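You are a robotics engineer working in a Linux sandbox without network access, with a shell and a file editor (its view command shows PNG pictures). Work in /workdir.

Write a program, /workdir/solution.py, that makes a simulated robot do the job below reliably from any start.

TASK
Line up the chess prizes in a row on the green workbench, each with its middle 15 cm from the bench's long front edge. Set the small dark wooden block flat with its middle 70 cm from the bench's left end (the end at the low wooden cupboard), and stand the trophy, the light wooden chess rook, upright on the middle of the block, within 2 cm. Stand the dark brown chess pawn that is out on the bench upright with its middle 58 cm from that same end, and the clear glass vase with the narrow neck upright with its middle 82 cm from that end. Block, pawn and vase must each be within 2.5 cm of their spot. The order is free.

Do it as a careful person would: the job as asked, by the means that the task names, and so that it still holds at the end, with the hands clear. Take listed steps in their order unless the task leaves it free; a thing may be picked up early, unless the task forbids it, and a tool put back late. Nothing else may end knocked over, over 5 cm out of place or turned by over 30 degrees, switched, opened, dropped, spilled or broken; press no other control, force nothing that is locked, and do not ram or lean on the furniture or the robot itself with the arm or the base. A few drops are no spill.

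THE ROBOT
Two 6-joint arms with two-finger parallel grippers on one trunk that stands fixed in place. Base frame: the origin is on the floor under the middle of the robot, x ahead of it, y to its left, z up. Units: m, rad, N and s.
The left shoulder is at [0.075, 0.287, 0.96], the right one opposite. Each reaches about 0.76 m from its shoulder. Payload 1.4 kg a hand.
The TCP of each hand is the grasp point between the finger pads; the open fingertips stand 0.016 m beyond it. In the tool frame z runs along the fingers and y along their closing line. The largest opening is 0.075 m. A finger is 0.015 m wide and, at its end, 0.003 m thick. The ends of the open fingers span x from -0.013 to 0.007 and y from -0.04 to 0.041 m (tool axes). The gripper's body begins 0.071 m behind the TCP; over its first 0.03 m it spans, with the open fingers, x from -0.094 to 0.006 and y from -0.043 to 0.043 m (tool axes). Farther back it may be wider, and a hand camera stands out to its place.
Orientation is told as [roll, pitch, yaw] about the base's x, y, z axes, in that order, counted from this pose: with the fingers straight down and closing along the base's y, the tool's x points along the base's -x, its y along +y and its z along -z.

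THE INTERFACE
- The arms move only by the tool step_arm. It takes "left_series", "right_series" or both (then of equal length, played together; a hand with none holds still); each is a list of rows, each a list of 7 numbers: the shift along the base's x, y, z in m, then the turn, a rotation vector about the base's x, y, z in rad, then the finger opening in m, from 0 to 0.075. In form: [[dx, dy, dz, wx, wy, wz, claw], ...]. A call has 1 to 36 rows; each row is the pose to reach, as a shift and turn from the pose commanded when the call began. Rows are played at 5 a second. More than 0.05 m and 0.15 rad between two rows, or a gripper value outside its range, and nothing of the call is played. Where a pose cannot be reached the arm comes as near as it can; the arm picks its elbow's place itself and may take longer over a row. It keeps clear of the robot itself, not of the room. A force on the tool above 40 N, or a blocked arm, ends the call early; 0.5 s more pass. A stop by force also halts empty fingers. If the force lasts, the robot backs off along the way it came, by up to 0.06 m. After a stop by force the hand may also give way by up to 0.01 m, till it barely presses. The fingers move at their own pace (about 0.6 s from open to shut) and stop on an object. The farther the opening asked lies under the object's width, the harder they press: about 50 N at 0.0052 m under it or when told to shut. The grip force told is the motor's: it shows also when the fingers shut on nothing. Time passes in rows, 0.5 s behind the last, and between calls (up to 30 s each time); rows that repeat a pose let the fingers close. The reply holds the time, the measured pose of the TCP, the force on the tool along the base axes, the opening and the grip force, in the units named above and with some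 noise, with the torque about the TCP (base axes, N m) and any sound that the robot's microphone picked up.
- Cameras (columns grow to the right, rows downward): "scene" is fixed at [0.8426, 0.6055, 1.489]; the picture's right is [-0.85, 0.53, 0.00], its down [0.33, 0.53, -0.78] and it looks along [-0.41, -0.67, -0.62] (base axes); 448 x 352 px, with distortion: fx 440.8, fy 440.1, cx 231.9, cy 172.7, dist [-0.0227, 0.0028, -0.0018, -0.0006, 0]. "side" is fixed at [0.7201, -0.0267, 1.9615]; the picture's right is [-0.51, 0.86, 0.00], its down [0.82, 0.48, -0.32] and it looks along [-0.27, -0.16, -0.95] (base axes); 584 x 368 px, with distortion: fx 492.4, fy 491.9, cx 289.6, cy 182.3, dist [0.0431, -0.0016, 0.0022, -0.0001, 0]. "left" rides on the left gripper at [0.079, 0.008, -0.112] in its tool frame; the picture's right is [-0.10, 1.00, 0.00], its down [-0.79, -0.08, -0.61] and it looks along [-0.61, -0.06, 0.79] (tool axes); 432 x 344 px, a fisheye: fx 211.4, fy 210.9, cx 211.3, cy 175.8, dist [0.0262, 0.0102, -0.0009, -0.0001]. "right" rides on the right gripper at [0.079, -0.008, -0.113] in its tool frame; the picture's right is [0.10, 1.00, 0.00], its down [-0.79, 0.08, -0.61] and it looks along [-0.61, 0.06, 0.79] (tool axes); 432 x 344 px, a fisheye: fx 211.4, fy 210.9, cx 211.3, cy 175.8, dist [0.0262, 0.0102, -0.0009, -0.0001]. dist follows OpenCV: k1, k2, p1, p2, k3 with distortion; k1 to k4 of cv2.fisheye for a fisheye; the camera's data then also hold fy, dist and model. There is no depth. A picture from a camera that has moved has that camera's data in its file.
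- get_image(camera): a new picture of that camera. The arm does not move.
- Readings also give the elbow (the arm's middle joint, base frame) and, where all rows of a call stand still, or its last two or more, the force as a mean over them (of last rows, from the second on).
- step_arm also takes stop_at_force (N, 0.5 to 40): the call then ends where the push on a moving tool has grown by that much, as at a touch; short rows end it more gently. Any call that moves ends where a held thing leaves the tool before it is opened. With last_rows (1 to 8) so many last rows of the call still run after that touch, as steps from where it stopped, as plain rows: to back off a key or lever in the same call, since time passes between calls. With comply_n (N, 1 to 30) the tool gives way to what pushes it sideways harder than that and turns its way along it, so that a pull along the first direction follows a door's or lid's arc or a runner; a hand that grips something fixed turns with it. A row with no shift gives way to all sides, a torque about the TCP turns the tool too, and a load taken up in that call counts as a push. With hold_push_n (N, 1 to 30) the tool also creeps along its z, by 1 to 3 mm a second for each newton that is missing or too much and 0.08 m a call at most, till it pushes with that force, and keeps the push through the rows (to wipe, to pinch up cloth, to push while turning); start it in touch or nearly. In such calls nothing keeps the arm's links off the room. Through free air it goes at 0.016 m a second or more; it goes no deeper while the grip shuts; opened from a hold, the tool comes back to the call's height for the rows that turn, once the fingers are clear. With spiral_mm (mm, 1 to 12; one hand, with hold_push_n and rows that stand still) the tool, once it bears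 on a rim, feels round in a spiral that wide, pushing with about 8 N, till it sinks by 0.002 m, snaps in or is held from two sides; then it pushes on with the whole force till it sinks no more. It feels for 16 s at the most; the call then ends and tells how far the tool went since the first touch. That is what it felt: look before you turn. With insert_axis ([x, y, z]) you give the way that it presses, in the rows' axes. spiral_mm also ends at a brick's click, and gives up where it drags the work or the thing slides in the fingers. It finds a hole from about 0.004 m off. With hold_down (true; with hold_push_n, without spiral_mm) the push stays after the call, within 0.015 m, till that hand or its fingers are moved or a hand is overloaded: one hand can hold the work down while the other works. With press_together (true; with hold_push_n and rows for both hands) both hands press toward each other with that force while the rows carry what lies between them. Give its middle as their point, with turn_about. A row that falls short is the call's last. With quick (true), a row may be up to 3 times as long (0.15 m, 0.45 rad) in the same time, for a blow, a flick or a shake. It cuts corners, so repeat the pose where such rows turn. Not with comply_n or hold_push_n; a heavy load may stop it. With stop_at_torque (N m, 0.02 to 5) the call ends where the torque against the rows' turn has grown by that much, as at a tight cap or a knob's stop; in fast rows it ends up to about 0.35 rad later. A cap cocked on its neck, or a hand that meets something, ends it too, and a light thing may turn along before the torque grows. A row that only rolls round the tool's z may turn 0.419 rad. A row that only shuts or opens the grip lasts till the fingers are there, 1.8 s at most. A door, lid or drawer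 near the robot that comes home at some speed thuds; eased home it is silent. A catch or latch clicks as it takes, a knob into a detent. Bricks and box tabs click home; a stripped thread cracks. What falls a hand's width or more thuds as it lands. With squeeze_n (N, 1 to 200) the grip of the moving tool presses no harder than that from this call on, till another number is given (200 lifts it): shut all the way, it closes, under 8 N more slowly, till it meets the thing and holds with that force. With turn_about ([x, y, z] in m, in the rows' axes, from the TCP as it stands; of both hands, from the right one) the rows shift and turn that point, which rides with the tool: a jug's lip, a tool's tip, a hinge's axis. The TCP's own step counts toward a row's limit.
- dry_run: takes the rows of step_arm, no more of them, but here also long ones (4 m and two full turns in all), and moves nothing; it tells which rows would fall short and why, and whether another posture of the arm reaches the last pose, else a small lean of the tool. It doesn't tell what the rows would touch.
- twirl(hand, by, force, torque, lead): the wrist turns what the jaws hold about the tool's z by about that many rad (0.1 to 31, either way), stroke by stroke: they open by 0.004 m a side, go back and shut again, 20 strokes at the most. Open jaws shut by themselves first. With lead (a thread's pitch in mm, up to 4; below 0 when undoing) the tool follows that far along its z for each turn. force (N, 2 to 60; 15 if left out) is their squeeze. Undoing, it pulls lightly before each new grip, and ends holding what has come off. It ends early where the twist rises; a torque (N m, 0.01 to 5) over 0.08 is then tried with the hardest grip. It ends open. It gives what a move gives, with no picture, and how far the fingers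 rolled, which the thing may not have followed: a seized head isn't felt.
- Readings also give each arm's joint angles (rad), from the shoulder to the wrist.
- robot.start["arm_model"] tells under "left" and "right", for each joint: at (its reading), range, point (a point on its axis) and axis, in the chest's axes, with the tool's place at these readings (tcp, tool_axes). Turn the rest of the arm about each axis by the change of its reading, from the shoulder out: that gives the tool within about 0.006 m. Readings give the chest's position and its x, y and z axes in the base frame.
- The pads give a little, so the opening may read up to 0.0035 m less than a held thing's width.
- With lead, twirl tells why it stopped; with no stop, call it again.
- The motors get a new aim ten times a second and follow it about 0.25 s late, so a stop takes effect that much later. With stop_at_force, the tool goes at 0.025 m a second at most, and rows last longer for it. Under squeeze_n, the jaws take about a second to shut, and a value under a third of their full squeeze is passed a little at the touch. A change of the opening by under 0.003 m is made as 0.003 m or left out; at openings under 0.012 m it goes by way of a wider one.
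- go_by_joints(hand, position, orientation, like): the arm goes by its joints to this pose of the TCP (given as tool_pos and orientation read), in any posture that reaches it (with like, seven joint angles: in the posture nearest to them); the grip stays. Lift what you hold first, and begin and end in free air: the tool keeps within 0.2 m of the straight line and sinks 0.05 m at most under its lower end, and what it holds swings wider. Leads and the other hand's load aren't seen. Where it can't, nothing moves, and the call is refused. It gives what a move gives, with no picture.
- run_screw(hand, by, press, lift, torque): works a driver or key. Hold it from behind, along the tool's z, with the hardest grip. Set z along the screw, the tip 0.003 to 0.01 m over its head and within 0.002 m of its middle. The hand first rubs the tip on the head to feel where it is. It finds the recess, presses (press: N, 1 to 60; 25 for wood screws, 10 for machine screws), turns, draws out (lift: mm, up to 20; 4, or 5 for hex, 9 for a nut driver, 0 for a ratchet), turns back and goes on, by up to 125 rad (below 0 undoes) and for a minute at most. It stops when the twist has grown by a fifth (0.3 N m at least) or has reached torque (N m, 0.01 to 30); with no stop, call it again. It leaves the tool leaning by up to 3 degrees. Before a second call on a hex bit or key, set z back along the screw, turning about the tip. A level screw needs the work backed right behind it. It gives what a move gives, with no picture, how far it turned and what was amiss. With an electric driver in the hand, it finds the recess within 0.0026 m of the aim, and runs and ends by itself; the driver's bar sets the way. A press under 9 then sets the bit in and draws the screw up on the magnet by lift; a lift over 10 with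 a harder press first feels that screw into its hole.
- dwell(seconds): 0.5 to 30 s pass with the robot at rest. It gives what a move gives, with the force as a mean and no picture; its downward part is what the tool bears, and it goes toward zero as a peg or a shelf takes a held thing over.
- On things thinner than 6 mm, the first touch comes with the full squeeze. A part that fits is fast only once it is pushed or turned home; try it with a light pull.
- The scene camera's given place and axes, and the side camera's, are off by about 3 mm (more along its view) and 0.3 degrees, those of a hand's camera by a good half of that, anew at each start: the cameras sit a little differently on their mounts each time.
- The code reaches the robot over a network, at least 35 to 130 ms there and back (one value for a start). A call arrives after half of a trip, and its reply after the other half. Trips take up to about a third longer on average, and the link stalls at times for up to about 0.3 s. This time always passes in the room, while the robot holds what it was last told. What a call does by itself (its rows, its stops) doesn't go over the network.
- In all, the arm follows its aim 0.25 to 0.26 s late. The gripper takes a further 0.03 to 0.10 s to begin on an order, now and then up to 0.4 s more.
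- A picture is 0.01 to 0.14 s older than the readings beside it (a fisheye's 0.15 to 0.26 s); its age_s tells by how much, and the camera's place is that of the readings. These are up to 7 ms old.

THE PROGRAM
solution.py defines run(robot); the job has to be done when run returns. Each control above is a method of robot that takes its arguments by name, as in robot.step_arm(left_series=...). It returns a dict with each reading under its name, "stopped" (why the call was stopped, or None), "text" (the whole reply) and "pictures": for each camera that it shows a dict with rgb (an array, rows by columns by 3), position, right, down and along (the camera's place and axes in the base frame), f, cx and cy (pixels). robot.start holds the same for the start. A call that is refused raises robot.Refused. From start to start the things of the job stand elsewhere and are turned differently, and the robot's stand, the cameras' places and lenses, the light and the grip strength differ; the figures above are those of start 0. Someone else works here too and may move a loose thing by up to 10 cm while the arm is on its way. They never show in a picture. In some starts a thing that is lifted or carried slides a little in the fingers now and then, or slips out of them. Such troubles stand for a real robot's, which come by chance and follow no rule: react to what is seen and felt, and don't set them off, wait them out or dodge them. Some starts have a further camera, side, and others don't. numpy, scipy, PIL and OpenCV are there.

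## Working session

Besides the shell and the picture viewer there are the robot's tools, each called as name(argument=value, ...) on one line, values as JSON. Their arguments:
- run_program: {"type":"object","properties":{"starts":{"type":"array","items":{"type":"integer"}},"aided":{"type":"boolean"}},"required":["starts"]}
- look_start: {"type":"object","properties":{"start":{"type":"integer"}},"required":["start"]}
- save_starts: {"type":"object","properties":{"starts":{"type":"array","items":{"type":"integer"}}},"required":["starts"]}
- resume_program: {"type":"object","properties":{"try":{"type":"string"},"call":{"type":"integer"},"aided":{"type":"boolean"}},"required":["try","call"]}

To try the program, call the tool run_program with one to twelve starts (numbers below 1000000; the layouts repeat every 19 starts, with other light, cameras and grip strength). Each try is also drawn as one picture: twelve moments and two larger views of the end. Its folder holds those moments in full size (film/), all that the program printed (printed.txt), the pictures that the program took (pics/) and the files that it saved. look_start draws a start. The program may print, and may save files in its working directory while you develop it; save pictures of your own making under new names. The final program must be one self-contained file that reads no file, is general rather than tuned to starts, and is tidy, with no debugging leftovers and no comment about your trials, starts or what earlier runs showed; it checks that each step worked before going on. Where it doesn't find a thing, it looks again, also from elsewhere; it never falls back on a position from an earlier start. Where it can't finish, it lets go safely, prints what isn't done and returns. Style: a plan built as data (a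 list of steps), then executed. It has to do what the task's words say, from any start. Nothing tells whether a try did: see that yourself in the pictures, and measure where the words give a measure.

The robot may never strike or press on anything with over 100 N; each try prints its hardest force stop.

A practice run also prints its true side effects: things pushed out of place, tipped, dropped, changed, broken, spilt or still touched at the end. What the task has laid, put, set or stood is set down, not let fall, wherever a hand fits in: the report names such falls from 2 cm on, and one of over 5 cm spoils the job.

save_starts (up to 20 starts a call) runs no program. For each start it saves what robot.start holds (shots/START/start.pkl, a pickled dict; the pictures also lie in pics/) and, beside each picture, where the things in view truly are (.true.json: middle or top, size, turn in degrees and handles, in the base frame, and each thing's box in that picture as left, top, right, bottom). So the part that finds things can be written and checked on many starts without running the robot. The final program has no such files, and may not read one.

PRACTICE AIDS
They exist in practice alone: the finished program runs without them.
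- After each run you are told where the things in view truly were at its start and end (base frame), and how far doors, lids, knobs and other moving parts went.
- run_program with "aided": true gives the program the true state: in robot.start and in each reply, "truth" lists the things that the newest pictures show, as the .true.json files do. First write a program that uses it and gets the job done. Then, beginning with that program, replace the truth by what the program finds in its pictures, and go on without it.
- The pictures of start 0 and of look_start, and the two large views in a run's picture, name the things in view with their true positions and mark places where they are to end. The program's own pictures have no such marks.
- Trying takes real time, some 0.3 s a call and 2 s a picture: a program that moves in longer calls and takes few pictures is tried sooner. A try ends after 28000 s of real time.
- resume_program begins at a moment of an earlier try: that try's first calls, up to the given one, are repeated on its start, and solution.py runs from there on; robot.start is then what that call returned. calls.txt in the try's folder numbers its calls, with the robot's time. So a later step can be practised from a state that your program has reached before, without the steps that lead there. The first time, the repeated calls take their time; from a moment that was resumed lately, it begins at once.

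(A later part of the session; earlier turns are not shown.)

```bash
cd /workdir; cat src/c1_view.py src/d_arm.py
```

```text
# ------------------------------------------------------------------------- the pictures

def ramp(values, low, high):
    return np.clip((values - low) / (high - low), 0, 1)


def blurred(image, sigma):
    return cv2.GaussianBlur(image.astype(np.float32), (0, 0), sigma)


def camera_pose(picture):
    axes = np.array([picture["right"], picture["down"], picture["along"]]).T
    return pose_of(picture["position"], Rotation.from_matrix(axes).as_matrix())


class View:
    """A picture with its lens, its camera's pose, and how each pixel differs from the green."""

    def __init__(self, picture, pose):
        self.pose = pose
        self.focal = np.array([picture["f"], picture.get("fy", picture["f"])])
        self.centre = np.array([picture["cx"], picture["cy"]])
        self.lens = np.array(picture.get("dist", np.zeros(5)), float)
        self.fisheye = picture.get("model") == "fisheye"
        red, green, blue = np.moveaxis(blurred(picture["rgb"], 0.7), -1, 0)
        self.redness = (red + 1) / (green + 2)
        bench = blurred((self.redness < 0.42) & (green > 15), 1) > 0.95

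        def of_bench(image):
            usual = np.median(image[bench]) if bench.any() else 1.0
            return (blurred(image * bench, 14) + 0.002 * usual) / (blurred(bench, 14) + 0.002)

        self.cover = 1 - (green - red) / of_bench(green - red)
        self.veil = self.redness - of_bench(self.redness)
        self.lightness = red / of_bench(green)
        self.warmth = (red - blue) / (green + 2)
        self.usable = (blurred(picture["rgb"].max(-1) < 6, 2) < 0.3).astype(np.float32)

    def pixels(self, points):
        """Where points of the base frame show."""
        x, y, z = np.moveaxis((points - self.pose[:3, 3]) @ self.pose[:3, :3], -1, 0)
        k = self.lens
        if self.fisheye:
            off_axis = np.hypot(x, y) + 1e-12
            angle = np.arctan2(off_axis, z)
            scale = angle * np.polyval([*k[3::-1], 1], angle ** 2) / off_axis
            return np.stack([x * scale, y * scale], -1) * self.focal + self.centre
        x, y = np.clip(np.array([x, y]) / np.maximum(z, 1e-3), -1.5, 1.5)
        r2 = x * x + y * y
        scale = np.polyval([k[4], k[1], k[0], 1], r2) + 2 * (k[2] * y + k[3] * x)
        return np.stack([x * scale + k[3] * r2, y * scale + k[2] * r2], -1) * self.focal + self.centre

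    def rays(self, pixels):
        """Unit directions of pixels, in the camera's own frame."""
        flat = ((pixels - self.centre) / self.focal).reshape(-1, 1, 2)
        undo = cv2.fisheye.undistortPoints if self.fisheye else cv2.undistortPoints
        rays = np.insert(undo(flat, np.eye(3), self.lens[:4] if self.fisheye else self.lens)[:, 0], 2, 1, axis=1)
        return rays / np.linalg.norm(rays, axis=1, keepdims=True)

    def sample(self, image, pixels):
        """An image's values at pixels; 0 outside of it."""
        return map_coordinates(image, [pixels[..., 1], pixels[..., 0]], order=1)

    def pixel_size(self, point):
        return np.linalg.norm(point - self.pose[:3, 3], axis=-1) / self.focal[0]

    def hide(self, points, margin):
        """Leave out the pixels that a convex body covers."""
        hull = cv2.convexHull(self.pixels(points).round().astype(np.int32))
        cv2.fillConvexPoly(self.usable, hull, 0)
        cv2.polylines(self.usable, [hull], True, 0, 2 * margin)

    def edges(self, pixels, normals, reach, glass=False):
        """How far out along its normal each pixel has a body's edge against the green.

        Also tells where there is such an edge, and where one could have been seen.
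        """
        offsets = np.arange(-reach - 2.5, reach + 2.6, 0.5)
        probes = pixels[:, None] + offsets[:, None] * normals[:, None]
        level = self.sample(self.veil if glass else self.cover, probes)
        redness = self.sample(self.redness, probes)
        drop = np.zeros_like(level)
        drop[:, 2:-2] = level[:, :-4] - level[:, 4:]
        fitting = np.zeros(level.shape, bool)
        fitting[:, 5:-5] = (redness[:, 10:] < 0.6) & (redness[:, 2:-8] - redness[:, 10:] > (0.1 if glass else 0.25))
        fitting[:, 1:-1] &= (drop[:, 1:-1] >= drop[:, :-2]) & (drop[:, 1:-1] > drop[:, 2:])
        usable = self.sample(self.usable, probes) > 0.99
        fitting[:, 5:-5] &= usable[:, 10:] & usable[:, 2:-8]
        merit = np.where(fitting, np.minimum(drop, 0.25 if glass else 1) * np.exp(-0.5 * (offsets / reach) ** 2), 0)
        rows, best = np.arange(len(pixels)), np.clip(merit.argmax(1), 1, len(offsets) - 2)
        before, peak, after = (drop[rows, best + shift] for shift in (-1, 0, 1))
        between = 0.25 * (after - before) / np.maximum(2 * peak - before - after, 1e-6)
        middle = len(offsets) // 2
        open_to_view = usable[:, middle - 3] & usable[:, middle + 5]
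        return offsets[best] + np.clip(between, -0.25, 0.25), merit.max(1) > (0.05 if glass else 0.15), open_to_view


def outline(view, shape, pose):
    """Points on a thing's outline in a view, with their pixels and outward normals."""
    rings = place(pose, shape.rings.reshape(-1, 3))
    pixels = view.pixels(rings)
    corner = pixels.min(0) - 1
    zoom = 300 / np.ptp(pixels, axis=0).max()
    drawn = ((pixels - corner) * zoom).round().astype(np.int32).reshape(len(shape.rings), -1, 2)
    mask = np.zeros(drawn.reshape(-1, 2).max(0)[::-1] + 3, np.uint8)
    for lower, upper in itertools.pairwise(drawn):
        cv2.fillConvexPoly(mask, cv2.convexHull(np.concatenate([lower, upper])), 1)
    border = max(cv2.findContours(mask, cv2.RETR_EXTERNAL, cv2.CHAIN_APPROX_NONE)[0], key=len)[:, 0]
    picks = np.linspace(0, len(border), 72, endpoint=False).astype(int)
    tangents = border[(picks + 5) % len(border)] - border[picks - 5]
    normals = tangents[:, ::-1] * [-1, 1] / np.linalg.norm(tangents, axis=1, keepdims=True)
    on_border = border[picks] / zoom + corner
    skin = place(pose, shape.fine_skin)
    nearest = np.linalg.norm(view.pixels(skin) - on_border[:, None], axis=-1).argmin(1)
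    return skin[nearest], on_border, normals


@dataclass
class Sighting:
    """A thing as one view shows it; the spread is that of its middle."""
    pose: np.ndarray
    spread: np.ndarray
    match: float


def fit_outline(view, shape, guess, leeway):
    """Lay the thing's outline on the picture's edges; leeway is the guess's, for six freedoms."""
    centred = pose_of(shape.middle)
    start = middle = guess @ centred
    size = view.pixel_size(start[:3, 3])
    prior = np.diag(np.asarray(leeway, float) ** -2)
    for reach in (0.007, 0.005, 0.003, 0.002, 0.002):
        points, pixels, normals = outline(view, shape, middle @ np.linalg.inv(centred))
        offsets, found, open_to_view = view.edges(pixels, normals, np.ceil(reach / size + 1), shape.glass)
        nudged = np.stack([view.pixels(points + 1e-4 * axis) - view.pixels(points) for axis in np.eye(3)], 1)
        by_shift = (nudged * normals[:, None]).sum(-1) / 1e-4
        slope = np.hstack([by_shift, np.cross(points - middle[:3, 3], by_shift)])
        slack = 0.5 + 0.0005 / size
        step = np.zeros(6)
        for softness in (4, 2, 1, 1):
            weights = found / (1 + ((offsets - slope @ step) / (softness * slack)) ** 2) / (1.2 * slack) ** 2
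            knowledge = slope.T @ (weights[:, None] * slope) + prior
            step = np.linalg.solve(knowledge, slope.T @ (weights * offsets) - prior @ motion(start, middle))
        middle = moved(middle, step[:3], step[3:])
    agreeing = found & (np.abs(offsets - slope @ step) < 1.3 * slack)
    match = agreeing.sum() / max(open_to_view.sum(), 0.6 * len(found))
    return Sighting(middle @ np.linalg.inv(centred), np.linalg.inv(knowledge)[:3, :3], match)


def likeness(view, shape, poses):
    """For each pose, how much the picture shows the thing's colour there and green around it."""
    if shape.glass:
        body = ramp(view.veil, 0.08, 0.22) * ramp(view.redness, 1.0, 0.88)
    else:
        body = ramp(view.cover, 0.5, 0.9) * ramp(view.redness, 0.45, 0.8)
    core = view.pixels(place(poses, shape.core))
    weights = view.sample(view.usable, core)
    seen = np.maximum(weights.sum(1), 0.6 * weights.shape[1])
    inside = (view.sample(body, core) * weights).sum(1) / seen
    if not shape.glass:
        lightness, warmth = ((view.sample(image, core) * weights).sum(1) / (weights.sum(1) + 1e-6)
                             for image in (view.lightness, view.warmth))
        inside *= np.interp(lightness, shape.lightness, [0, 1, 1, 0]) * ramp(warmth, shape.warmth - 0.2, shape.warmth)
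    scores = np.zeros(len(poses))
    likely = inside > 0.35
    middles = place(poses[likely], shape.middle[None])
    sight = middles - view.pose[:3, 3]
    across = np.cross(sight, UP + 1e-3)
    upward = np.cross(across, sight)
    across, upward = (v / np.linalg.norm(v, axis=-1, keepdims=True) for v in (across, upward))
    angles = np.linspace(0, 2 * np.pi, 16, endpoint=False)[:, None]
    outward = np.cos(angles) * across + np.sin(angles) * upward
    hull = place(poses[likely], shape.cloud)
    farthest = np.take_along_axis(hull, (outward @ np.swapaxes(hull, 1, 2)).argmax(-1)[..., None], 1)
    around = view.pixels(farthest + outward * (0.002 + 2 * view.pixel_size(middles))[..., None])
    weights = view.sample(view.usable, around)
    green = (view.sample(ramp(view.veil, 0.3, 0.12), around) * weights).sum(1) / (weights.sum(1) + 1e-6)
    scores[likely] = inside[likely] * (0.3 + 0.7 * green)
    return scores


def search(view, shape, poses, leeway):
    """The best sighting of a thing near any of these poses, or None."""
    scores = likeness(view, shape, poses)
    best = None
    for _ in range(3):
        if not len(poses) or scores.max() < 0.4:
            break
        guess = poses[scores.argmax()]
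        sighting = fit_outline(view, shape, guess, leeway)
        sighting.match *= likeness(view, shape, sighting.pose[None])[0] ** 0.5
        if sighting.match > (best.match if best else 0.35):
            best = sighting
        scores[np.linalg.norm(place(poses, shape.middle[None]) - place(guess, shape.middle[None]), axis=-1)[:, 0] < 0.015] = 0
    return best


# ----------------------------------------------------------------------------- the arms

class Kinematics:
    """An arm's six moving joints, for stacks of postures."""

    WEIGHTS = np.array([1, 1, 1, 0.25, 0.25, 0.25])

    def __init__(self, start, side):
        model = start["arm_model"][side]
        chest = pose_of(start["chest position"], np.array(start["chest axes"]).T)
        self.moving = [low < high for low, high in model["range"]]
        self.rest = np.array(model["at"])[self.moving]
        self.low, self.high = np.array(model["range"])[self.moving].T
        self.points = place(chest, np.array(model["point"])[self.moving])
        self.axes = np.array(model["axis"])[self.moving] @ chest[:3, :3].T
        tool_axes = Rotation.from_matrix(np.array(model["tool_axes"]).T).as_matrix()
        self.tool = chest @ pose_of(model["tcp"], tool_axes)

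    def forward(self, angles):
        """The tool's poses and Jacobians."""
        link = pose_of(np.zeros((len(angles), 3)))
        points, axes = [], []
        for point, axis, change in zip(self.points, self.axes, (angles - self.rest).T):
            points.append(link[:, :3, :3] @ point + link[:, :3, 3])
            axes.append(link[:, :3, :3] @ axis)
            rotation = turn(change[:, None] * axis)
            link = link @ pose_of(point - rotation @ point, rotation)
        tool = link @ self.tool
        axes = np.stack(axes, -1)
        levers = tool[:, :3, 3:] - np.stack(points, -1)
        return tool, np.concatenate([np.cross(axes, levers, axis=1), axes], 1)

    def inverse(self, poses):
        """Joint angles for the poses, their Jacobians, and which of the poses they reach."""
        angles = np.tile(self.rest, (len(poses), 1))
        jacobians = np.zeros((len(poses), 6, 6))
        busy = np.arange(len(poses))
        for _ in range(25):
            tool, jacobians[busy] = self.forward(angles[busy])
            miss = motion(tool, poses[busy]) * self.WEIGHTS
            unsolved = np.linalg.norm(miss, axis=1) > 1e-4
            busy, miss = busy[unsolved], miss[unsolved]
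            if not len(busy):
                break
            slope = jacobians[busy] * self.WEIGHTS[:, None]
            back = np.swapaxes(slope, 1, 2)
            step = (back @ np.linalg.solve(slope @ back + 1e-4 * np.eye(6), miss[..., None]))[..., 0]
            step /= np.maximum(1, np.abs(step).max(1, keepdims=True) / 0.4)
            angles[busy] = np.clip(angles[busy] + step, self.low, self.high)
        return angles, jacobians, ~np.isin(np.arange(len(poses)), busy)

    def strain(self, poses):
        """0 for an easy pose, 1 near a joint's limit or full stretch, infinite beyond."""
        angles, jacobians, reached = self.inverse(poses)
        room = np.minimum(angles - self.low, self.high - angles).min(1)
        agility = np.linalg.svd(jacobians * self.WEIGHTS[:, None], compute_uv=False)[:, -1]
        strain = np.maximum(np.interp(room, [0.08, 0.35], [1, 0]), np.interp(agility, [0.035, 0.07], [1, 0]))
        return np.where(reached & (strain < 1), strain, np.inf)

    def bearing(self, position):
        """The direction in which the arm stretches toward a position."""
        away = np.asarray(position)[..., :2] - self.points[0, :2]
        return np.arctan2(away[..., 1], away[..., 0])


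class Arm:
    """Moves a hand to true poses, making up for the play of its soft joints."""

    PLAY = np.array([0.003, 0.011, 0.008, 0.006, 0.004, 0.004])
    MAX_ROWS = 36
    FULLY_OPEN = 0.075

    def __init__(self, robot, side, belief):
        self.robot, self.side, self.belief = robot, side, belief
        self.kinematics = Kinematics(robot.start, side)
        self.reply = robot.start
        self.opening = self.FULLY_OPEN
        self.lead = np.zeros(6)

    def reading(self, name):
        return np.array(self.reply[f"{self.side}_{name}"], float)

    @property
    def read_pose(self):
        rotation = Rotation.from_euler("xyz", self.reading("orientation")).as_matrix()
        return pose_of(self.reading("tool_pos"), rotation @ np.diag([-1.0, 1.0, -1.0]))

    @property
    def pose(self):
        return self.belief.true_pose(self.side, self.read_pose)

    @property
    def width(self):
        return float(self.reading("gripper_width"))

    def send(self, steps, **options):
        """Play rows of shifts and turns."""
        before = self.read_pose
        rows = [[*map(float, step), self.opening] for step in steps]
        self.reply = self.robot.step_arm(**{f"{self.side}_series": rows}, **options)
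        self.belief.hand_moved(self.side, motion(before, self.read_pose))
        if self.reply["stopped"]:
            self.lead[:] = 0
            raise Trouble(f"the {self.side} arm {self.reply['stopped']}")

    def follow(self, waypoints, stride=0.025, swing=0.08):
        """Go through the waypoints, so many m and rad a row."""
        aims = self.belief.read_pose(self.side, np.array(waypoints))
        poses = along_path([self.read_pose, *aims], stride, swing)
        for piece in np.array_split(poses, 1 + len(poses) // (self.MAX_ROWS - 2)):
            start = self.read_pose
            angles, jacobians, _ = self.kinematics.inverse(np.array([start, *piece]))
            leads = [self.lead]
            for change in np.diff(angles, axis=0):
                leads.append(np.clip(leads[-1] + 2 * change, -self.PLAY, self.PLAY))
            extra = (jacobians[1:] @ (np.array(leads[1:]) - self.lead)[..., None])[..., 0]
            steps = motion(start, moved(piece, extra[:, :3], extra[:, 3:]))
            self.send([*steps, steps[-1]])
            arrived = self.reading("joint angles")[self.kinematics.moving]
            self.lead = np.clip(leads[-1] + angles[-1] - arrived, -self.PLAY, self.PLAY)

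    def settle(self, aim, within=0.002):
        """Nudge the hand until it rests at the aim."""
        for _ in range(5):
            miss = motion(self.pose, aim)
            if np.linalg.norm(miss[:3]) < within and np.linalg.norm(miss[3:]) < 12 * within:
                return
            self.follow([aim], stride=0.006)
        if np.linalg.norm(motion(self.pose, aim)[:3]) > within + 0.006:
            raise Trouble(f"the {self.side} hand does not get to its place")

    def set_fingers(self, opening, **options):
        self.opening = float(opening)
        self.send(np.zeros((3, 6)), **options)
```

```bash
cd /workdir; cat src/e_plan.py stub.py rec.py aidrun.py
```

```text
# ----------------------------------------------------------------------------- planning

LIFT = 0.012
STAND_OFF = 0.05
HOVER = 0.10
LEAST_GAP = 0.007


@dataclass
class Transfer:
    """One step of the plan: a hand takes a thing and stands it elsewhere."""
    name: str
    side: str
    grip: np.ndarray
    target: np.ndarray
    cost: float


def backed(pose, distance):
    """The tool's pose drawn back along its fingers."""
    return pose @ pose_of([0, 0, -distance])


def opening_for(name):
    return min(Arm.FULLY_OPEN, SHAPES[name].grip_width + 0.04)


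def without(layout, name):
    return {other: pose for other, pose in layout.items() if other != name}


def crowding(gap):
    """What it costs to pass something this closely."""
    return np.where(gap < LEAST_GAP, np.inf, np.interp(gap, [LEAST_GAP, 0.018, 0.035], [6, 1.5, 0]))


class Planner:
    """Chooses hands, grips, ways and the order of the transfers."""

    LEANS = np.radians(np.arange(15, 61, 5))
    SPINS = np.radians(np.arange(0, 360, 15))

    def __init__(self, arms, belief):
        self.arms, self.belief = arms, belief
        self.strains = {}

    def spot(self, goal, layout):
        """Where the foot of the goal's thing belongs."""
        if goal.on:
            return layout[goal.on][:3, 3] + SHAPES[goal.on].height * UP
        return self.belief.on_bench(FROM_FRONT_EDGE, goal.from_end)

    def strain(self, side, poses):
        key = side, poses.round(4).tobytes()
        if key not in self.strains:
            self.strains[key] = self.arms[side].kinematics.strain(self.belief.read_pose(side, poses))
        return self.strains[key]

    def visit_costs(self, side, name, hands, others):
        """What it costs to come to each of these poses of the hand and to leave it."""
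        cloud = hand_cloud(opening_for(name))
        costs = 2 * self.strain(side, hands)
        costs[place(hands, cloud[cloud[:, 2] < -0.02])[..., 2].min(-1) < BENCH_TOP + 0.012] = np.inf
        open_ones = np.isfinite(costs)
        if open_ones.any():
            hands = hands[open_ones]
            passed = [hands, moved(hands, 2 * LIFT * UP), *(backed(hands, d) for d in (0.025, STAND_OFF, 0.075, HOVER))]
            gap = np.min([clearance(poses, cloud, others) for poses in passed], 0)
            heading = np.arctan2(hands[:, 1, 1], hands[:, 0, 1]) - np.pi / 2
            askew = 1 - np.cos(heading - self.arms[side].kinematics.bearing(hands[:, :3, 3]))
            costs[open_ones] += (crowding(gap) + 1.5 * askew + self.strain(side, moved(hands, LIFT * UP))
                                 + self.strain(side, backed(hands, HOVER)))
        return costs

    def transfer(self, name, layout, spot, support=None):
        """The easiest way to stand a thing on a spot, or None."""
        shape, others = SHAPES[name], without(layout, name)
        crowded = float(crowding(clearance(pose_of([spot]), shape.cloud, without(others, support)))[0])
        if np.isinf(crowded):
            return None
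        spins = self.SPINS[::6] if shape.square else self.SPINS
        pairs = grid(self.LEANS, spins)
        grips = tool_pose(shape.grip_height * UP, pairs[:, 1], pairs[:, 0])
        pairs = grid(self.LEANS, self.SPINS)
        releases = tool_pose(spot + shape.grip_height * UP, pairs[:, 1], pairs[:, 0])
        options = []
        for side in SIDES:
            taking = self.visit_costs(side, name, layout[name] @ grips, others).reshape(len(self.LEANS), -1)
            leaving = self.visit_costs(side, name, releases, others).reshape(len(self.LEANS), -1)
            for row, lean in enumerate(self.LEANS):
                grip = grips.reshape(*taking.shape, 4, 4)[row, taking[row].argmin()]
                release = releases.reshape(*leaving.shape, 4, 4)[row, leaving[row].argmin()]
                cost = crowded + taking[row].min() + leaving[row].min() + 2 * abs(lean - 0.4)
                if np.isfinite(cost):
                    options.append(Transfer(name, side, grip, release @ np.linalg.inv(grip), cost))
        best = None
        for option in sorted(options, key=lambda option: option.cost)[:5]:
            if best is None or option.cost < best.cost:
                way, cost = self.carrying_way(option, layout[name] @ option.grip, others, support)
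                if way is not None and (best is None or option.cost + cost < best.cost):
                    best = replace(option, cost=option.cost + cost)
        return best

    def carrying_way(self, transfer, start, others, support):
        """The waypoints that bring a held thing over its target, as low as may be, and their cost."""
        shape = SHAPES[transfer.name]
        held = place(np.linalg.inv(transfer.grip), shape.cloud)
        cloud = np.concatenate([hand_cloud(shape.grip_width), held])
        end = transfer.target @ transfer.grip
        ways = []
        for rise in (0, 0.022, 0.06):
            first, last = moved(start, (LIFT + rise) * UP), moved(end, LIFT * UP)
            level = max(first[2, 3] - last[2, 3], 0)
            ending = [moved(last, level * UP), last] if level > 0.005 else [last]
            ways += [(40 * rise, way + ending[1:]) for way in self.detours(first, ending[0], over_bench=True)]
        layout = dict(others)
        if support:
            layout[support] = moved(others[support], -LIFT * UP)
        return self.easiest(transfer.side, ways, cloud, layout)

    def free_way(self, side, start, end, layout):
        """The waypoints that bring an empty hand to a pose."""
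        cloud = hand_cloud(self.arms[side].opening)
        ways = []
        for rise in (0, 0.06, 0.12):
            first, last = backed(start, rise), backed(end, rise)
            ways += [(3 * rise, [start, *way, end]) for way in self.detours(first, last, over_bench=False)]
        way, _ = self.easiest(side, ways, cloud, layout, spare=0.015)
        if way is None:
            raise Trouble(f"the {side} hand has no free way")
        return way

    def detours(self, start, end, over_bench):
        """The straight way, and ways that bend aside once or twice."""
        step = motion(start, end)
        aside = np.cross(UP, step[:3]) / (np.linalg.norm(step[:2]) + 1e-9)
        ways = [[start, end]]
        for offset in (0.04, -0.04, 0.08, -0.08, 0.12, -0.12, 0.17, -0.17):
            for shares in ((0.5,), (0.2,), (0.8,), (0.1, 0.9)):
                bends = [moved(start, share * step[:3] + offset * aside, share * step[3:]) for share in shares]
                if not over_bench or all(0.03 < self.belief.from_front(bend[:3, 3]) < 0.26 for bend in bends):
                    ways.append([start, *bends, end])
        return ways

    def easiest(self, side, ways, cloud, layout, spare=0.0):
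        """Of ways with a surcharge each, the cheapest that is clear and within reach."""
        def length(way):
            return np.linalg.norm(np.diff(np.array(way)[:, :3, 3], axis=0), axis=1).sum()

        best, least = None, np.inf
        for cost, way in sorted(((extra + 3 * length(way), way) for extra, way in ways), key=lambda pair: pair[0]):
            if cost >= least:
                break
            poses = along_path(way, 0.015, 0.1)
            gap = clearance(poses, cloud, layout)
            from_ends = np.linalg.norm(poses[:, None, :3, 3] - np.array(way)[[0, -1], :3, 3], axis=-1).min(1)
            cost += crowding(gap - spare + np.interp(from_ends, [0, 0.05], [spare + 0.008, 0])).max()
            if cost < least:
                cost += self.strain(side, poses[::-3]).max()
                if cost < least:
                    best, least = way, cost
        return best, least

    def plan(self, goals, layout):
        """The transfers that reach these goals, in their easiest order; None if there is none."""
        known = {}

        def search(remaining, layout):
            if not remaining:
                return []
            if remaining not in known:
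                plans = []
                for goal in remaining:
                    if any(other.name == goal.on for other in remaining):
                        continue
                    first = self.transfer(goal.name, layout, self.spot(goal, layout), goal.on)
                    rest = first and search(tuple(other for other in remaining if other != goal),
                                            {**layout, goal.name: first.target})
                    if rest is not None:
                        plans.append([first, *rest])
                known[remaining] = min(plans, key=lambda plan: sum(step.cost for step in plan), default=None)
            return known[remaining]

        return search(tuple(goals), layout)


TRUE_NAMES={'walnut plinth':'block','chess rook':'rook','chess pawn':'pawn','bud vase':'vase'}
class TruthBelief:
    def __init__(s): s.layout={}; s.tilt={}
    def take(s,things):
        th={t['name']:t for t in things}
        if 'workbench front strip' in th:
            t=th['workbench front strip']['top']; s.edge,s.end=t[0]-0.12,t[1]+0.9
        for n,m in TRUE_NAMES.items():
            if n in th:
                t=th[n]; s.tilt[m]=t['tilt']
                s.layout[m]=pose_of([*t['centre'][:2],t['foot_top_z'][0]],turn([0,0,np.radians(t['yaw']) if m=='block' else 0]))
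    def on_bench(s,u,v): return np.array([s.edge+u,s.end-v,BENCH_TOP])
    def from_front(s,p): return p[0]-s.edge
    def true_pose(s,side,p): return p
    def read_pose(s,side,p): return p
    def hand_moved(s,*a): pass
import pickle
class Recorder:
    def __init__(s,robot): s._r=robot; s.start=robot.start; s.Refused=robot.Refused; s.log=[('start',robot.start)]; s.tag=''; s.hook=None
    def __getattr__(s,n):
        def f(**kw):
            r=getattr(s._r,n)(**kw); s.log.append((s.tag,dict(r,_call=n,_args=kw)))
            if s.hook: s.hook(r)
            return r
        return f
    def save(s): pickle.dump(s.log,open('log.pkl','wb'))
_dbg=[]
def dprint(*a): _dbg.append(' '.join(map(str,a)))
_save=Recorder.save
def _s(s): _save(s); open('dbg.txt','w').write('\n'.join(_dbg)+'\n')
Recorder.save=_s
def run(robot):
    robot=Recorder(robot); b=TruthBelief(); b.take(robot.start['truth']); robot.hook=lambda r:b.take(r.get('truth') or [])
    try: job(robot,b)
    finally: robot.save()
def job(robot,b):
    arms={s:Arm(robot,s,b) for s in SIDES}; P=Planner(arms,b)
    def look(tag,*cams):
        robot.tag=tag
        for c in cams: robot.get_image(camera=c)
    def park(s):
        a=arms[s]; sg=1 if s=='left' else -1
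        end=tool_pose([0.27,0.42*sg,1.0],0.45*sg,0.3)
        a.follow(P.free_way(s,a.pose,end,b.layout)[1:],stride=0.04,swing=0.12)
    def rep(tag,a,name,aim=None):
        dprint('  ',tag,'t',a.reply['time_s'],'miss',None if aim is None else np.round(motion(aim,a.pose)*1000).astype(int),'w',a.width,'g',a.reading('grip_force'),'Fz',a.reading('contact_force')[2],'obj',b.layout[name][:3,3].round(3),'tilt',b.tilt[name])
    for s in SIDES: park(s); look('park',s)
    arms['left'].follow([tool_pose([0.36,0.50,0.97],0.7,0.3)],stride=0.04,swing=0.12); look('end','left'); park('left')
    look('survey','scene')
    todo=list(JOB)
    for attempt in range(8):
        if not todo: break
        plan=P.plan(todo,b.layout)
        if not plan: print('no plan'); break
        t=plan[0]; a=arms[t.side]; name=t.name; goal=[g for g in todo if g.name==name][0]
        g=b.layout[name]@t.grip; dprint(name,t.side,'lean',np.degrees(np.arccos(-g[2,2])).round(),'cost',round(t.cost,1))
        try:
            a.opening=opening_for(name); seen=b.layout[name].copy()
            a.follow(P.free_way(t.side,a.pose,backed(g,HOVER),b.layout)[1:],stride=0.04,swing=0.12); rep('hover',a,name,backed(g,HOVER)); look('hover '+name,t.side)
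            if np.linalg.norm(b.layout[name][:3,3]-seen[:3,3])>0.01: print('   MOVED',seen[:3,3],b.layout[name][:3,3]); park(t.side); continue
            a.follow([backed(g,STAND_OFF)],stride=0.015); rep('near',a,name,backed(g,STAND_OFF)); look('near '+name,t.side)
            if np.linalg.norm(b.layout[name][:3,3]-seen[:3,3])>0.01: print('   MOVED late',seen[:3,3],b.layout[name][:3,3]); park(t.side); continue
            a.follow([g],stride=0.01); rep('at',a,name,g); a.settle(g); look('at '+name,t.side)
            a.set_fingers(0,squeeze_n=25); look('shut '+name,t.side); rep('shut',a,name,g)
            others=without(b.layout,name)
            way,_=P.carrying_way(t,g,others,goal.on)
            a.follow(way[:1],stride=0.006); look('lift '+name,t.side); rep('lift',a,name,way[0])
            a.follow(way[1:],stride=0.012,swing=0.05); look('over '+name,t.side); rep('over',a,name,way[-1])
            a.settle(way[-1]); end=t.target@t.grip
            a.follow([moved(end,0.002*UP)],stride=0.005); rep('low',a,name,end)
            for i in range(6):
                z=a.pose[2,3]; a.send([[0,0,-0.003,0,0,0]]*2); dprint('      dz',round((a.pose[2,3]-z)*1000,1),a.reading('contact_force')[2])
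                if i and z-a.pose[2,3]<0.0007 and last<0.0007: break
                last=z-a.pose[2,3]
            look('down '+name,t.side); rep('down',a,name,end)
            a.send([[0,0,0.005,0,0,0]]*2)
            a.set_fingers(opening_for(name)); look('open '+name,t.side); rep('open',a,name,end)
            a.follow([backed(a.pose,HOVER)],stride=0.015); look('back '+name,t.side); rep('back',a,name)
            todo.remove(goal)
        except Trouble as e:
            print('   TROUBLE',name,e); dprint('TROUBLE',e); look('trouble '+name,t.side,'scene'); rep('trouble',a,name)
            a.set_fingers(0.075); a.follow([backed(a.pose,HOVER)],stride=0.015); look('back '+name,t.side); rep('back',a,name)
        park(t.side); look('after '+name,'scene')
        if max(b.tilt.values())>20: print('toppled'); break
```

```bash
cd /workdir; cat data.py show.py geo.py mkmap.py prof.py tplan.py; ls runs runs/005_start1 | head -50; cat runs/005_start1/printed.txt | head -30
```

```text
import pickle,glob,numpy as np
TRUE_NAMES={'walnut plinth':'block','chess rook':'rook','chess pawn':'pawn','bud vase':'vase'}
def frames(run):
    """(index, tag, camera, picture, last reading, truth so far)"""
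    L=pickle.load(open(run+'/log.pkl','rb')); th={}
    for n,(tag,r) in enumerate(L):
        if 'left_tool_pos' in r: last=r
        for t in r.get('truth') or []: th[TRUE_NAMES.get(t['name'],t['name'])]=t
        for c,p in r.get('pictures',{}).items(): yield n,tag,c,p,last,dict(th)
import pickle,sys,cv2,re
from mont import mont
L=pickle.load(open(sys.argv[1]+'/log.pkl','rb')); pat=sys.argv[2]; k=float(sys.argv[3]) if len(sys.argv)>3 else 1
ims=[]
for n,(tag,r) in enumerate(L):
    for c,p in r.get('pictures',{}).items():
        if re.search(pat,f'{n}:{tag}:{c}'):
            im=p['rgb'].copy()
            if k!=1: im=cv2.resize(im[60:260,110:330],None,fx=k,fy=k,interpolation=cv2.INTER_CUBIC)
            cv2.putText(im,f'{n} {tag}',(5,20),0,0.6,(255,255,0),2); ims.append(im)
mont(ims,4,'v/p.png')
import pickle, json, glob, os
import numpy as np, cv2
from scipy.spatial.transform import Rotation as Rot
class Cam:
    def __init__(s,p):
        s.rgb=p.get('rgb'); s.pos=np.array(p['position'],float)
        R=np.array([p['right'],p['down'],p['along']],float).T
        U,_,V=np.linalg.svd(R); s.R=U@V
        s.f=np.array([p['f'],p.get('fy',p['f'])]); s.c=np.array([p['cx'],p['cy']])
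        s.k=np.array(p.get('dist',np.zeros(5)),float); s.fish=p.get('model')=='fisheye'
    def proj(s,P):
        q=(np.asarray(P,float)-s.pos)@s.R
        k=s.k
        if s.fish:
            r=np.hypot(q[...,0],q[...,1])+1e-12; t=np.arctan2(r,q[...,2]); t2=t*t
            d=t*(1+t2*(k[0]+t2*(k[1]+t2*(k[2]+t2*k[3]))))
            return q[...,:2]*(d/r)[...,None]*s.f+s.c
        z=np.maximum(q[...,2],1e-6)
        x=q[...,0]/z;y=q[...,1]/z; r2=x*x+y*y
        g=1+r2*(k[0]+r2*(k[1]+r2*k[4]))
        return np.stack([x*g+2*k[2]*x*y+k[3]*(r2+2*x*x), y*g+k[2]*(r2+2*y*y)+2*k[3]*x*y],-1)*s.f+s.c
    def rays_cam(s,uv):
        m=(np.asarray(uv,float)-s.c)/s.f; k=s.k
        if s.fish:
            d=np.hypot(m[...,0],m[...,1])+1e-12; t=d.copy()
            for _ in range(8):
                t2=t*t; t=d/(1+t2*(k[0]+t2*(k[1]+t2*(k[2]+t2*k[3]))))
            return np.concatenate([m*(np.sin(t)/d)[...,None],np.cos(t)[...,None]],-1)
        x=m[...,0].copy();y=m[...,1].copy()
        for _ in range(8):
            r2=x*x+y*y; g=1+r2*(k[0]+r2*(k[1]+r2*k[4]))
            x,y=(m[...,0]-2*k[2]*x*y-k[3]*(r2+2*x*x))/g,(m[...,1]-k[2]*(r2+2*y*y)-2*k[3]*x*y)/g
        v=np.stack([x,y,np.ones_like(x)],-1); return v/np.linalg.norm(v,axis=-1,keepdims=True)
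    def rays(s,uv): return s.rays_cam(uv)@s.R.T
    def plane(s,uv,z):
        d=s.rays(uv); return s.pos+d*((z-s.pos[2])/d[...,2])[...,None]
    def ortho(s,x0,x1,y0,y1,res,z=0.8,img=None):
        X,Y=np.meshgrid(np.arange(x1,x0,-res),np.arange(y1,y0,-res),indexing='ij')
        uv=s.proj(np.stack([X,Y,np.full_like(X,z)],-1)).astype(np.float32)
        return cv2.remap(s.rgb if img is None else img,uv[...,0],uv[...,1],cv2.INTER_LINEAR)
def start(i): return pickle.load(open(f'/workdir/shots/{i}/start.pkl','rb'))
def truth(i):
    th={}
    for f in glob.glob(f'/workdir/shots/{i}/pics/*.true.json'):
        for t in json.load(open(f))['things']: th[t['name']]=t
    return th
# development only: a reference map of the bench top in bench coordinates (u from front edge, v from left end)
from geo import *
RES=0.002; U0,U1,V0,V1=-0.06,0.70,-1.86,0.06
def bench(i):
    t=truth(i)['workbench front strip']['top']; return t[0]-0.12,t[1]+0.9
if __name__=='__main__':
    ims=[];ws=[]
    for i in range(19):
        s=start(i); ex,ly=bench(i)
        for c in ('side','scene'):
            cam=Cam(s['pictures'][c]); o=cam.ortho(ex+U0,ex+U1+1e-9,ly+V0,ly+V1+1e-9,RES).astype(np.float32)[:380,:960]
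            ok=cam.ortho(ex+U0,ex+U1+1e-9,ly+V0,ly+V1+1e-9,RES,img=np.ones(cam.rgb.shape[:2],np.float32))[:380,:960]>0.999
            ims.append(o);ws.append(ok)
    ims=np.array(ims);ws=np.array(ws)
    for k in range(len(ims)):
        o=ims[k]; g=(o[...,1]>1.5*o[...,0])&ws[k]; ims[k]*=100/np.median(o[...,1][g])
    def med():
        A=np.where(ws[...,None],ims,np.nan); return np.nan_to_num(np.nanmedian(A,0))
    M=med()
    def feat(o): return cv2.GaussianBlur(((o[...,1]-o[...,0])/(o[...,1]+o[...,0]+10)).astype(np.float32),(0,0),1.0)
    for it in range(2):
        Ws=[]
        for k in range(len(ims)):
            W=np.eye(2,3,dtype=np.float32)
            m=cv2.erode(ws[k].astype(np.uint8),np.ones((9,9),np.uint8)); m[:170]=0; m[360:]=0
            try: _,W=cv2.findTransformECC(feat(M),feat(ims[k]),W,cv2.MOTION_AFFINE,(3,40,1e-5),m,1)
            except Exception as e: print('fail',k)
            Ws.append(W)
        Ws=np.array(Ws); print(np.round(np.std(Ws@[480,270,1],0)*2,1),np.round((np.mean(Ws@[480,270,1],0)-[480,270])*2,1))
        for k in range(len(ims)):
            ims[k]=cv2.warpAffine(ims[k],Ws[k],(960,380),flags=cv2.INTER_LINEAR|cv2.WARP_INVERSE_MAP)
            ws[k]=cv2.warpAffine(ws[k].astype(np.float32),Ws[k],(960,380),flags=cv2.INTER_LINEAR|cv2.WARP_INVERSE_MAP)>0.999
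        M=med()
    np.save('map.npy',M)
    g=M[...,1]; hp=(g-cv2.GaussianBlur(g,(0,0),12))/(cv2.GaussianBlur(g,(0,0),12)+5)
    cv2.imwrite('v/o.png',np.r_[np.clip(M,0,255)[...,::-1],np.repeat(np.clip(128+hp*1500,0,255)[...,None],3,2)].astype(np.uint8))
exec(open('src/a_base.py').read()+open('src/b_shapes.py').read()+open('src/c1_view.py').read())
from data import *
import sys
np.set_printoptions(precision=1,suppress=True,linewidth=220)
runs=['runs/004_start0']+[f'runs/005_start{i}' for i in (1,2,4,5,7,9)]
V={n:[] for n in SHAPES}
for run in runs:
    for n,tag,c,p,last,th in frames(run):
        w=tag.split()
        if c in SIDES and w[0] in('near','at','open','hover') and len(w)>1:
            name=w[1]; t=th[name]
            if name=='rook' and w[0]=='open': continue
            v=View(p,camera_pose(p)); T=pose_of([*t['centre'][:2],t['foot_top_z'][0]],turn([0,0,np.radians(t['yaw'])*(name=='block')]))
            g=grid(np.arange(-.02,.021,.003),np.arange(-.02,.021,.003),[0])
            s=search(v,SHAPES[name],moved(T,g),[.01,.01,.01,.08,.08,.2 if name=='block' else .01])
            if s: V[name].append([v,s.pose,w[0]])
            else: print('miss',run,tag)
knots={'rook':[0,2,4,6,8,10,12,15,18,22,26,30,33,35,37,39,42,47,52,56],'pawn':[0,2,4,6,8,10,12,15,18,22,26,28,29.5,31,33,35,37,40,43,45,47,48],'vase':[0,5,10,15,20,28,36,44,50,56,62,68,74,80,88,100,115,130,140,150],'block':[0,20]}
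for name in SHAPES:
    z=np.array(knots[name],float); r=np.interp(z/1000,*SHAPES[name].profile)*1000
    for it in range(6):
        sh=replace(SHAPES[name],profile_mm=tuple(zip(z,r))); A=[];b=[];m=[];dz=[]
        for e in V[name]:
            v=e[0]; s=fit_outline(v,sh,e[1],[.01,.01,.01,.05,.05,.2 if name=='block' else .01]); e[1]=s.pose; m.append(s.match); dz.append(s.pose[2,3]-.8)
            P,px,nn=outline(v,sh,s.pose); off,f,_=v.edges(px,nn,3,sh.glass); Q=place(np.linalg.inv(s.pose),P)
            rad=(Q*[1,1,0]); rad/=np.linalg.norm(rad,axis=1,keepdims=True); d=((v.pixels(P+1e-3*rad@s.pose[:3,:3].T)-v.pixels(P))*nn).sum(1)
            W=np.array([np.interp(Q[:,2]*1000,z,e_) for e_ in np.eye(len(z))]).T
            k=f&(np.abs(off)<2.5); A.append((W*d[:,None])[k]); b.append(off[k])
        A=np.vstack(A);b=np.concatenate(b); r=r+np.linalg.solve(A.T@A+8*np.eye(len(z)),A.T@b)
    print(name,len(m),'match',np.percentile(m,[0,10,50,90])*100,'rms',b.std().round(2),'dz',np.mean(dz)*1000,np.std(dz)*1000); print('  ',[(float(a),round(float(c),1)) for a,c in zip(z,r)])
from aid import *
import geo,time,types
for i in range(19):
    rb=types.SimpleNamespace(start=geo.start(i)); b=TruthBelief(); b.take(geo.truth(i).values())
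    arms={s:Arm(rb,s,b) for s in SIDES}; P=Planner(arms,b); t=time.time()
    plan=P.plan(JOB,b.layout)
    def d(s):
        g=b.layout[s.name]@s.grip; r=s.target@s.grip; y=lambda g:np.degrees(np.arctan2(-g[0,1],g[1,1]))
        return '%s %s L%.0f y%.0f>%.0f c%.1f'%(s.name,s.side[0],np.degrees(np.arccos(-g[2,2])),y(g),y(r),s.cost)
    print(i,'%.1fs'%(time.time()-t),plan and ' | '.join(map(d,plan)))
runs:
002_start0
003_start0
004_start0
005_start1
005_start12
005_start15
005_start2
005_start4
005_start5
005_start7
005_start9

runs/005_start1:
calls.txt
dbg.txt
film
film.png
log.pkl
pics
printed.txt
solution.py
   MOVED late [ 0.474 -0.184  0.8  ] [ 0.529 -0.191  0.8  ]
```

View /workdir/start0/pics/000_scene.png

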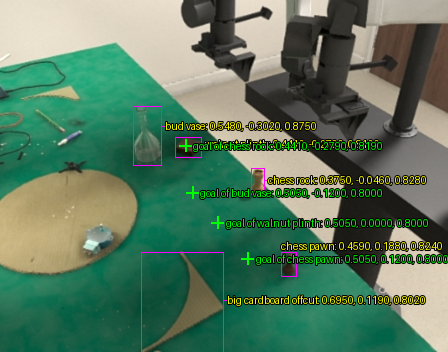

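```bash
cd /workdir; cat mont.py; python show.py runs/005_start7 '(park|end|hover|near|:at |trouble).*:(left|right)'; cat runs/005_start7/dbg.txt | head -30
```

```text
import pickle, sys, cv2, numpy as np
def mont(ims, cols, path):
    h=max(i.shape[0] for i in ims); w=max(i.shape[1] for i in ims)
    rows=(len(ims)+cols-1)//cols
    M=np.zeros((rows*h,cols*w,3),np.uint8)
    for k,i in enumerate(ims):
        M[(k//cols)*h:(k//cols)*h+i.shape[0],(k%cols)*w:(k%cols)*w+i.shape[1]]=i
    cv2.imwrite(path,M[:,:,::-1])
if __name__=='__main__':
    cam=sys.argv[1]; ids=list(map(int,sys.argv[3:]))
    ims=[]
    for i in ids:
        s=pickle.load(open(f'shots/{i}/start.pkl','rb'))
        if cam in s['pictures']:
            im=s['pictures'][cam]['rgb'].copy()
            cv2.putText(im,str(i),(5,20),0,0.7,(255,255,0),2); ims.append(im)
    mont(ims,4 if cam!='side' else 3,sys.argv[2])
block right lean 50.0 cost 4.0
   hover t 15.6 miss [ 0  1 -5 -7 13  4] w 0.0749 g 0.0 Fz -0.2 obj [ 0.537 -0.264  0.8  ] tilt 0
   near t 17.3 miss [-1  0 -5 -8 10 -6] w 0.0749 g 0.0 Fz 1.7 obj [ 0.537 -0.264  0.8  ] tilt 0
   at t 19.2 miss [-1  1 -4  1  9  0] w 0.0749 g 0.0 Fz 0.9 obj [ 0.537 -0.264  0.8  ] tilt 0
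   shut t 25.0 miss [-1  0  0 -4  0  1] w 0.0491 g 21.3 Fz -0.4 obj [ 0.537 -0.264  0.8  ] tilt 0
   lift t 26.4 miss [ 2  0  1  1 -3  2] w 0.0491 g 21.4 Fz -3.2 obj [ 0.539 -0.263  0.813] tilt 0
   over t 33.1 miss [  1   0   2   2 -10   4] w 0.0491 g 20.8 Fz 1.5 obj [0.604 0.005 0.811] tilt 1
   low t 35.7 miss [ 0  0  3 -3  9  0] w 0.0491 g 20.5 Fz 3.2 obj [0.603 0.005 0.8  ] tilt 1
      dz 0.2 1.3
      dz -0.4 2.9
   down t 37.8 miss [ 2  1  2  3 -1 -1] w 0.0491 g 21.8 Fz 2.9 obj [0.605 0.006 0.8  ] tilt 0
   open t 40.3 miss [1 1 1 1 0 2] w 0.0749 g 0.1 Fz 2.5 obj [0.605 0.006 0.8  ] tilt 0
   back t 42.7 miss None w 0.0749 g 0.1 Fz -0.3 obj [0.605 0.006 0.8  ] tilt 0
rook right lean 55.0 cost 3.1
   hover t 51.7 miss [1 0 3 2 3 4] w 0.0632 g 0.2 Fz 0.2 obj [ 0.599 -0.095  0.8  ] tilt 0
   near t 53.5 miss [ 3  0  6  6 -9 -1] w 0.0632 g 0.0 Fz 0.9 obj [ 0.599 -0.095  0.8  ] tilt 0
   at t 55.6 miss [  6   1   5   7 -15   6] w 0.0632 g 0.0 Fz 0.4 obj [ 0.599 -0.095  0.8  ] tilt 0
   shut t 64.4 miss [-1  0 -1  2 -2 -2] w 0.0238 g 22.5 Fz -0.3 obj [ 0.598 -0.093  0.8  ] tilt 3
   lift t 66.0 miss [ 0 -1 -2 -3  5  0] w 0.0238 g 22.8 Fz -3.2 obj [ 0.599 -0.092  0.811] tilt 3
TROUBLE the right arm stopped in row 8 (right hand): the held thing left the tool; the commanded pose is now the measured one
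   trouble t 68.8 miss None w 0.0 g 44.3 Fz -2.3 obj [ 0.559 -0.047  0.8  ] tilt 0
   back t 72.8 miss None w 0.0749 g 0.0 Fz -1.1 obj [ 0.559 -0.047  0.8  ] tilt 0
rook right lean 55.0 cost 3.2
   hover t 82.8 miss [ -1  -1  -1 -10   0   1] w 0.0616 g 0.1 Fz 0.4 obj [ 0.559 -0.047  0.8  ] tilt 0
   near t 84.5 miss [ 0 -1  1 -6  2  9] w 0.0616 g 0.0 Fz 0.4 obj [ 0.559 -0.047  0.8  ] tilt 0
   at t 86.6 miss [ 3  1  3  4 -6  3] w 0.0616 g 0.0 Fz 1.2 obj [ 0.559 -0.047  0.8  ] tilt 0
   shut t 94.3 miss [ 1  0  1  0 -2 -1] w 0.0238 g 21.6 Fz 0.4 obj [ 0.557 -0.044  0.8  ] tilt 5
   lift t 96.5 miss [-1  0 -5 -2  4  0] w 0.0238 g 21.3 Fz -2.6 obj [ 0.554 -0.045  0.828] tilt 5
   over t 98.6 miss [ 0  0  2  0 -4 -1] w 0.0238 g 21.6 Fz -0.1 obj [0.601 0.008 0.834] tilt 4
   low t 101.2 miss [ 1 -1  2 -2  3 -2] w 0.0238 g 21.7 Fz 1.2 obj [0.6   0.009 0.822] tilt 4
```

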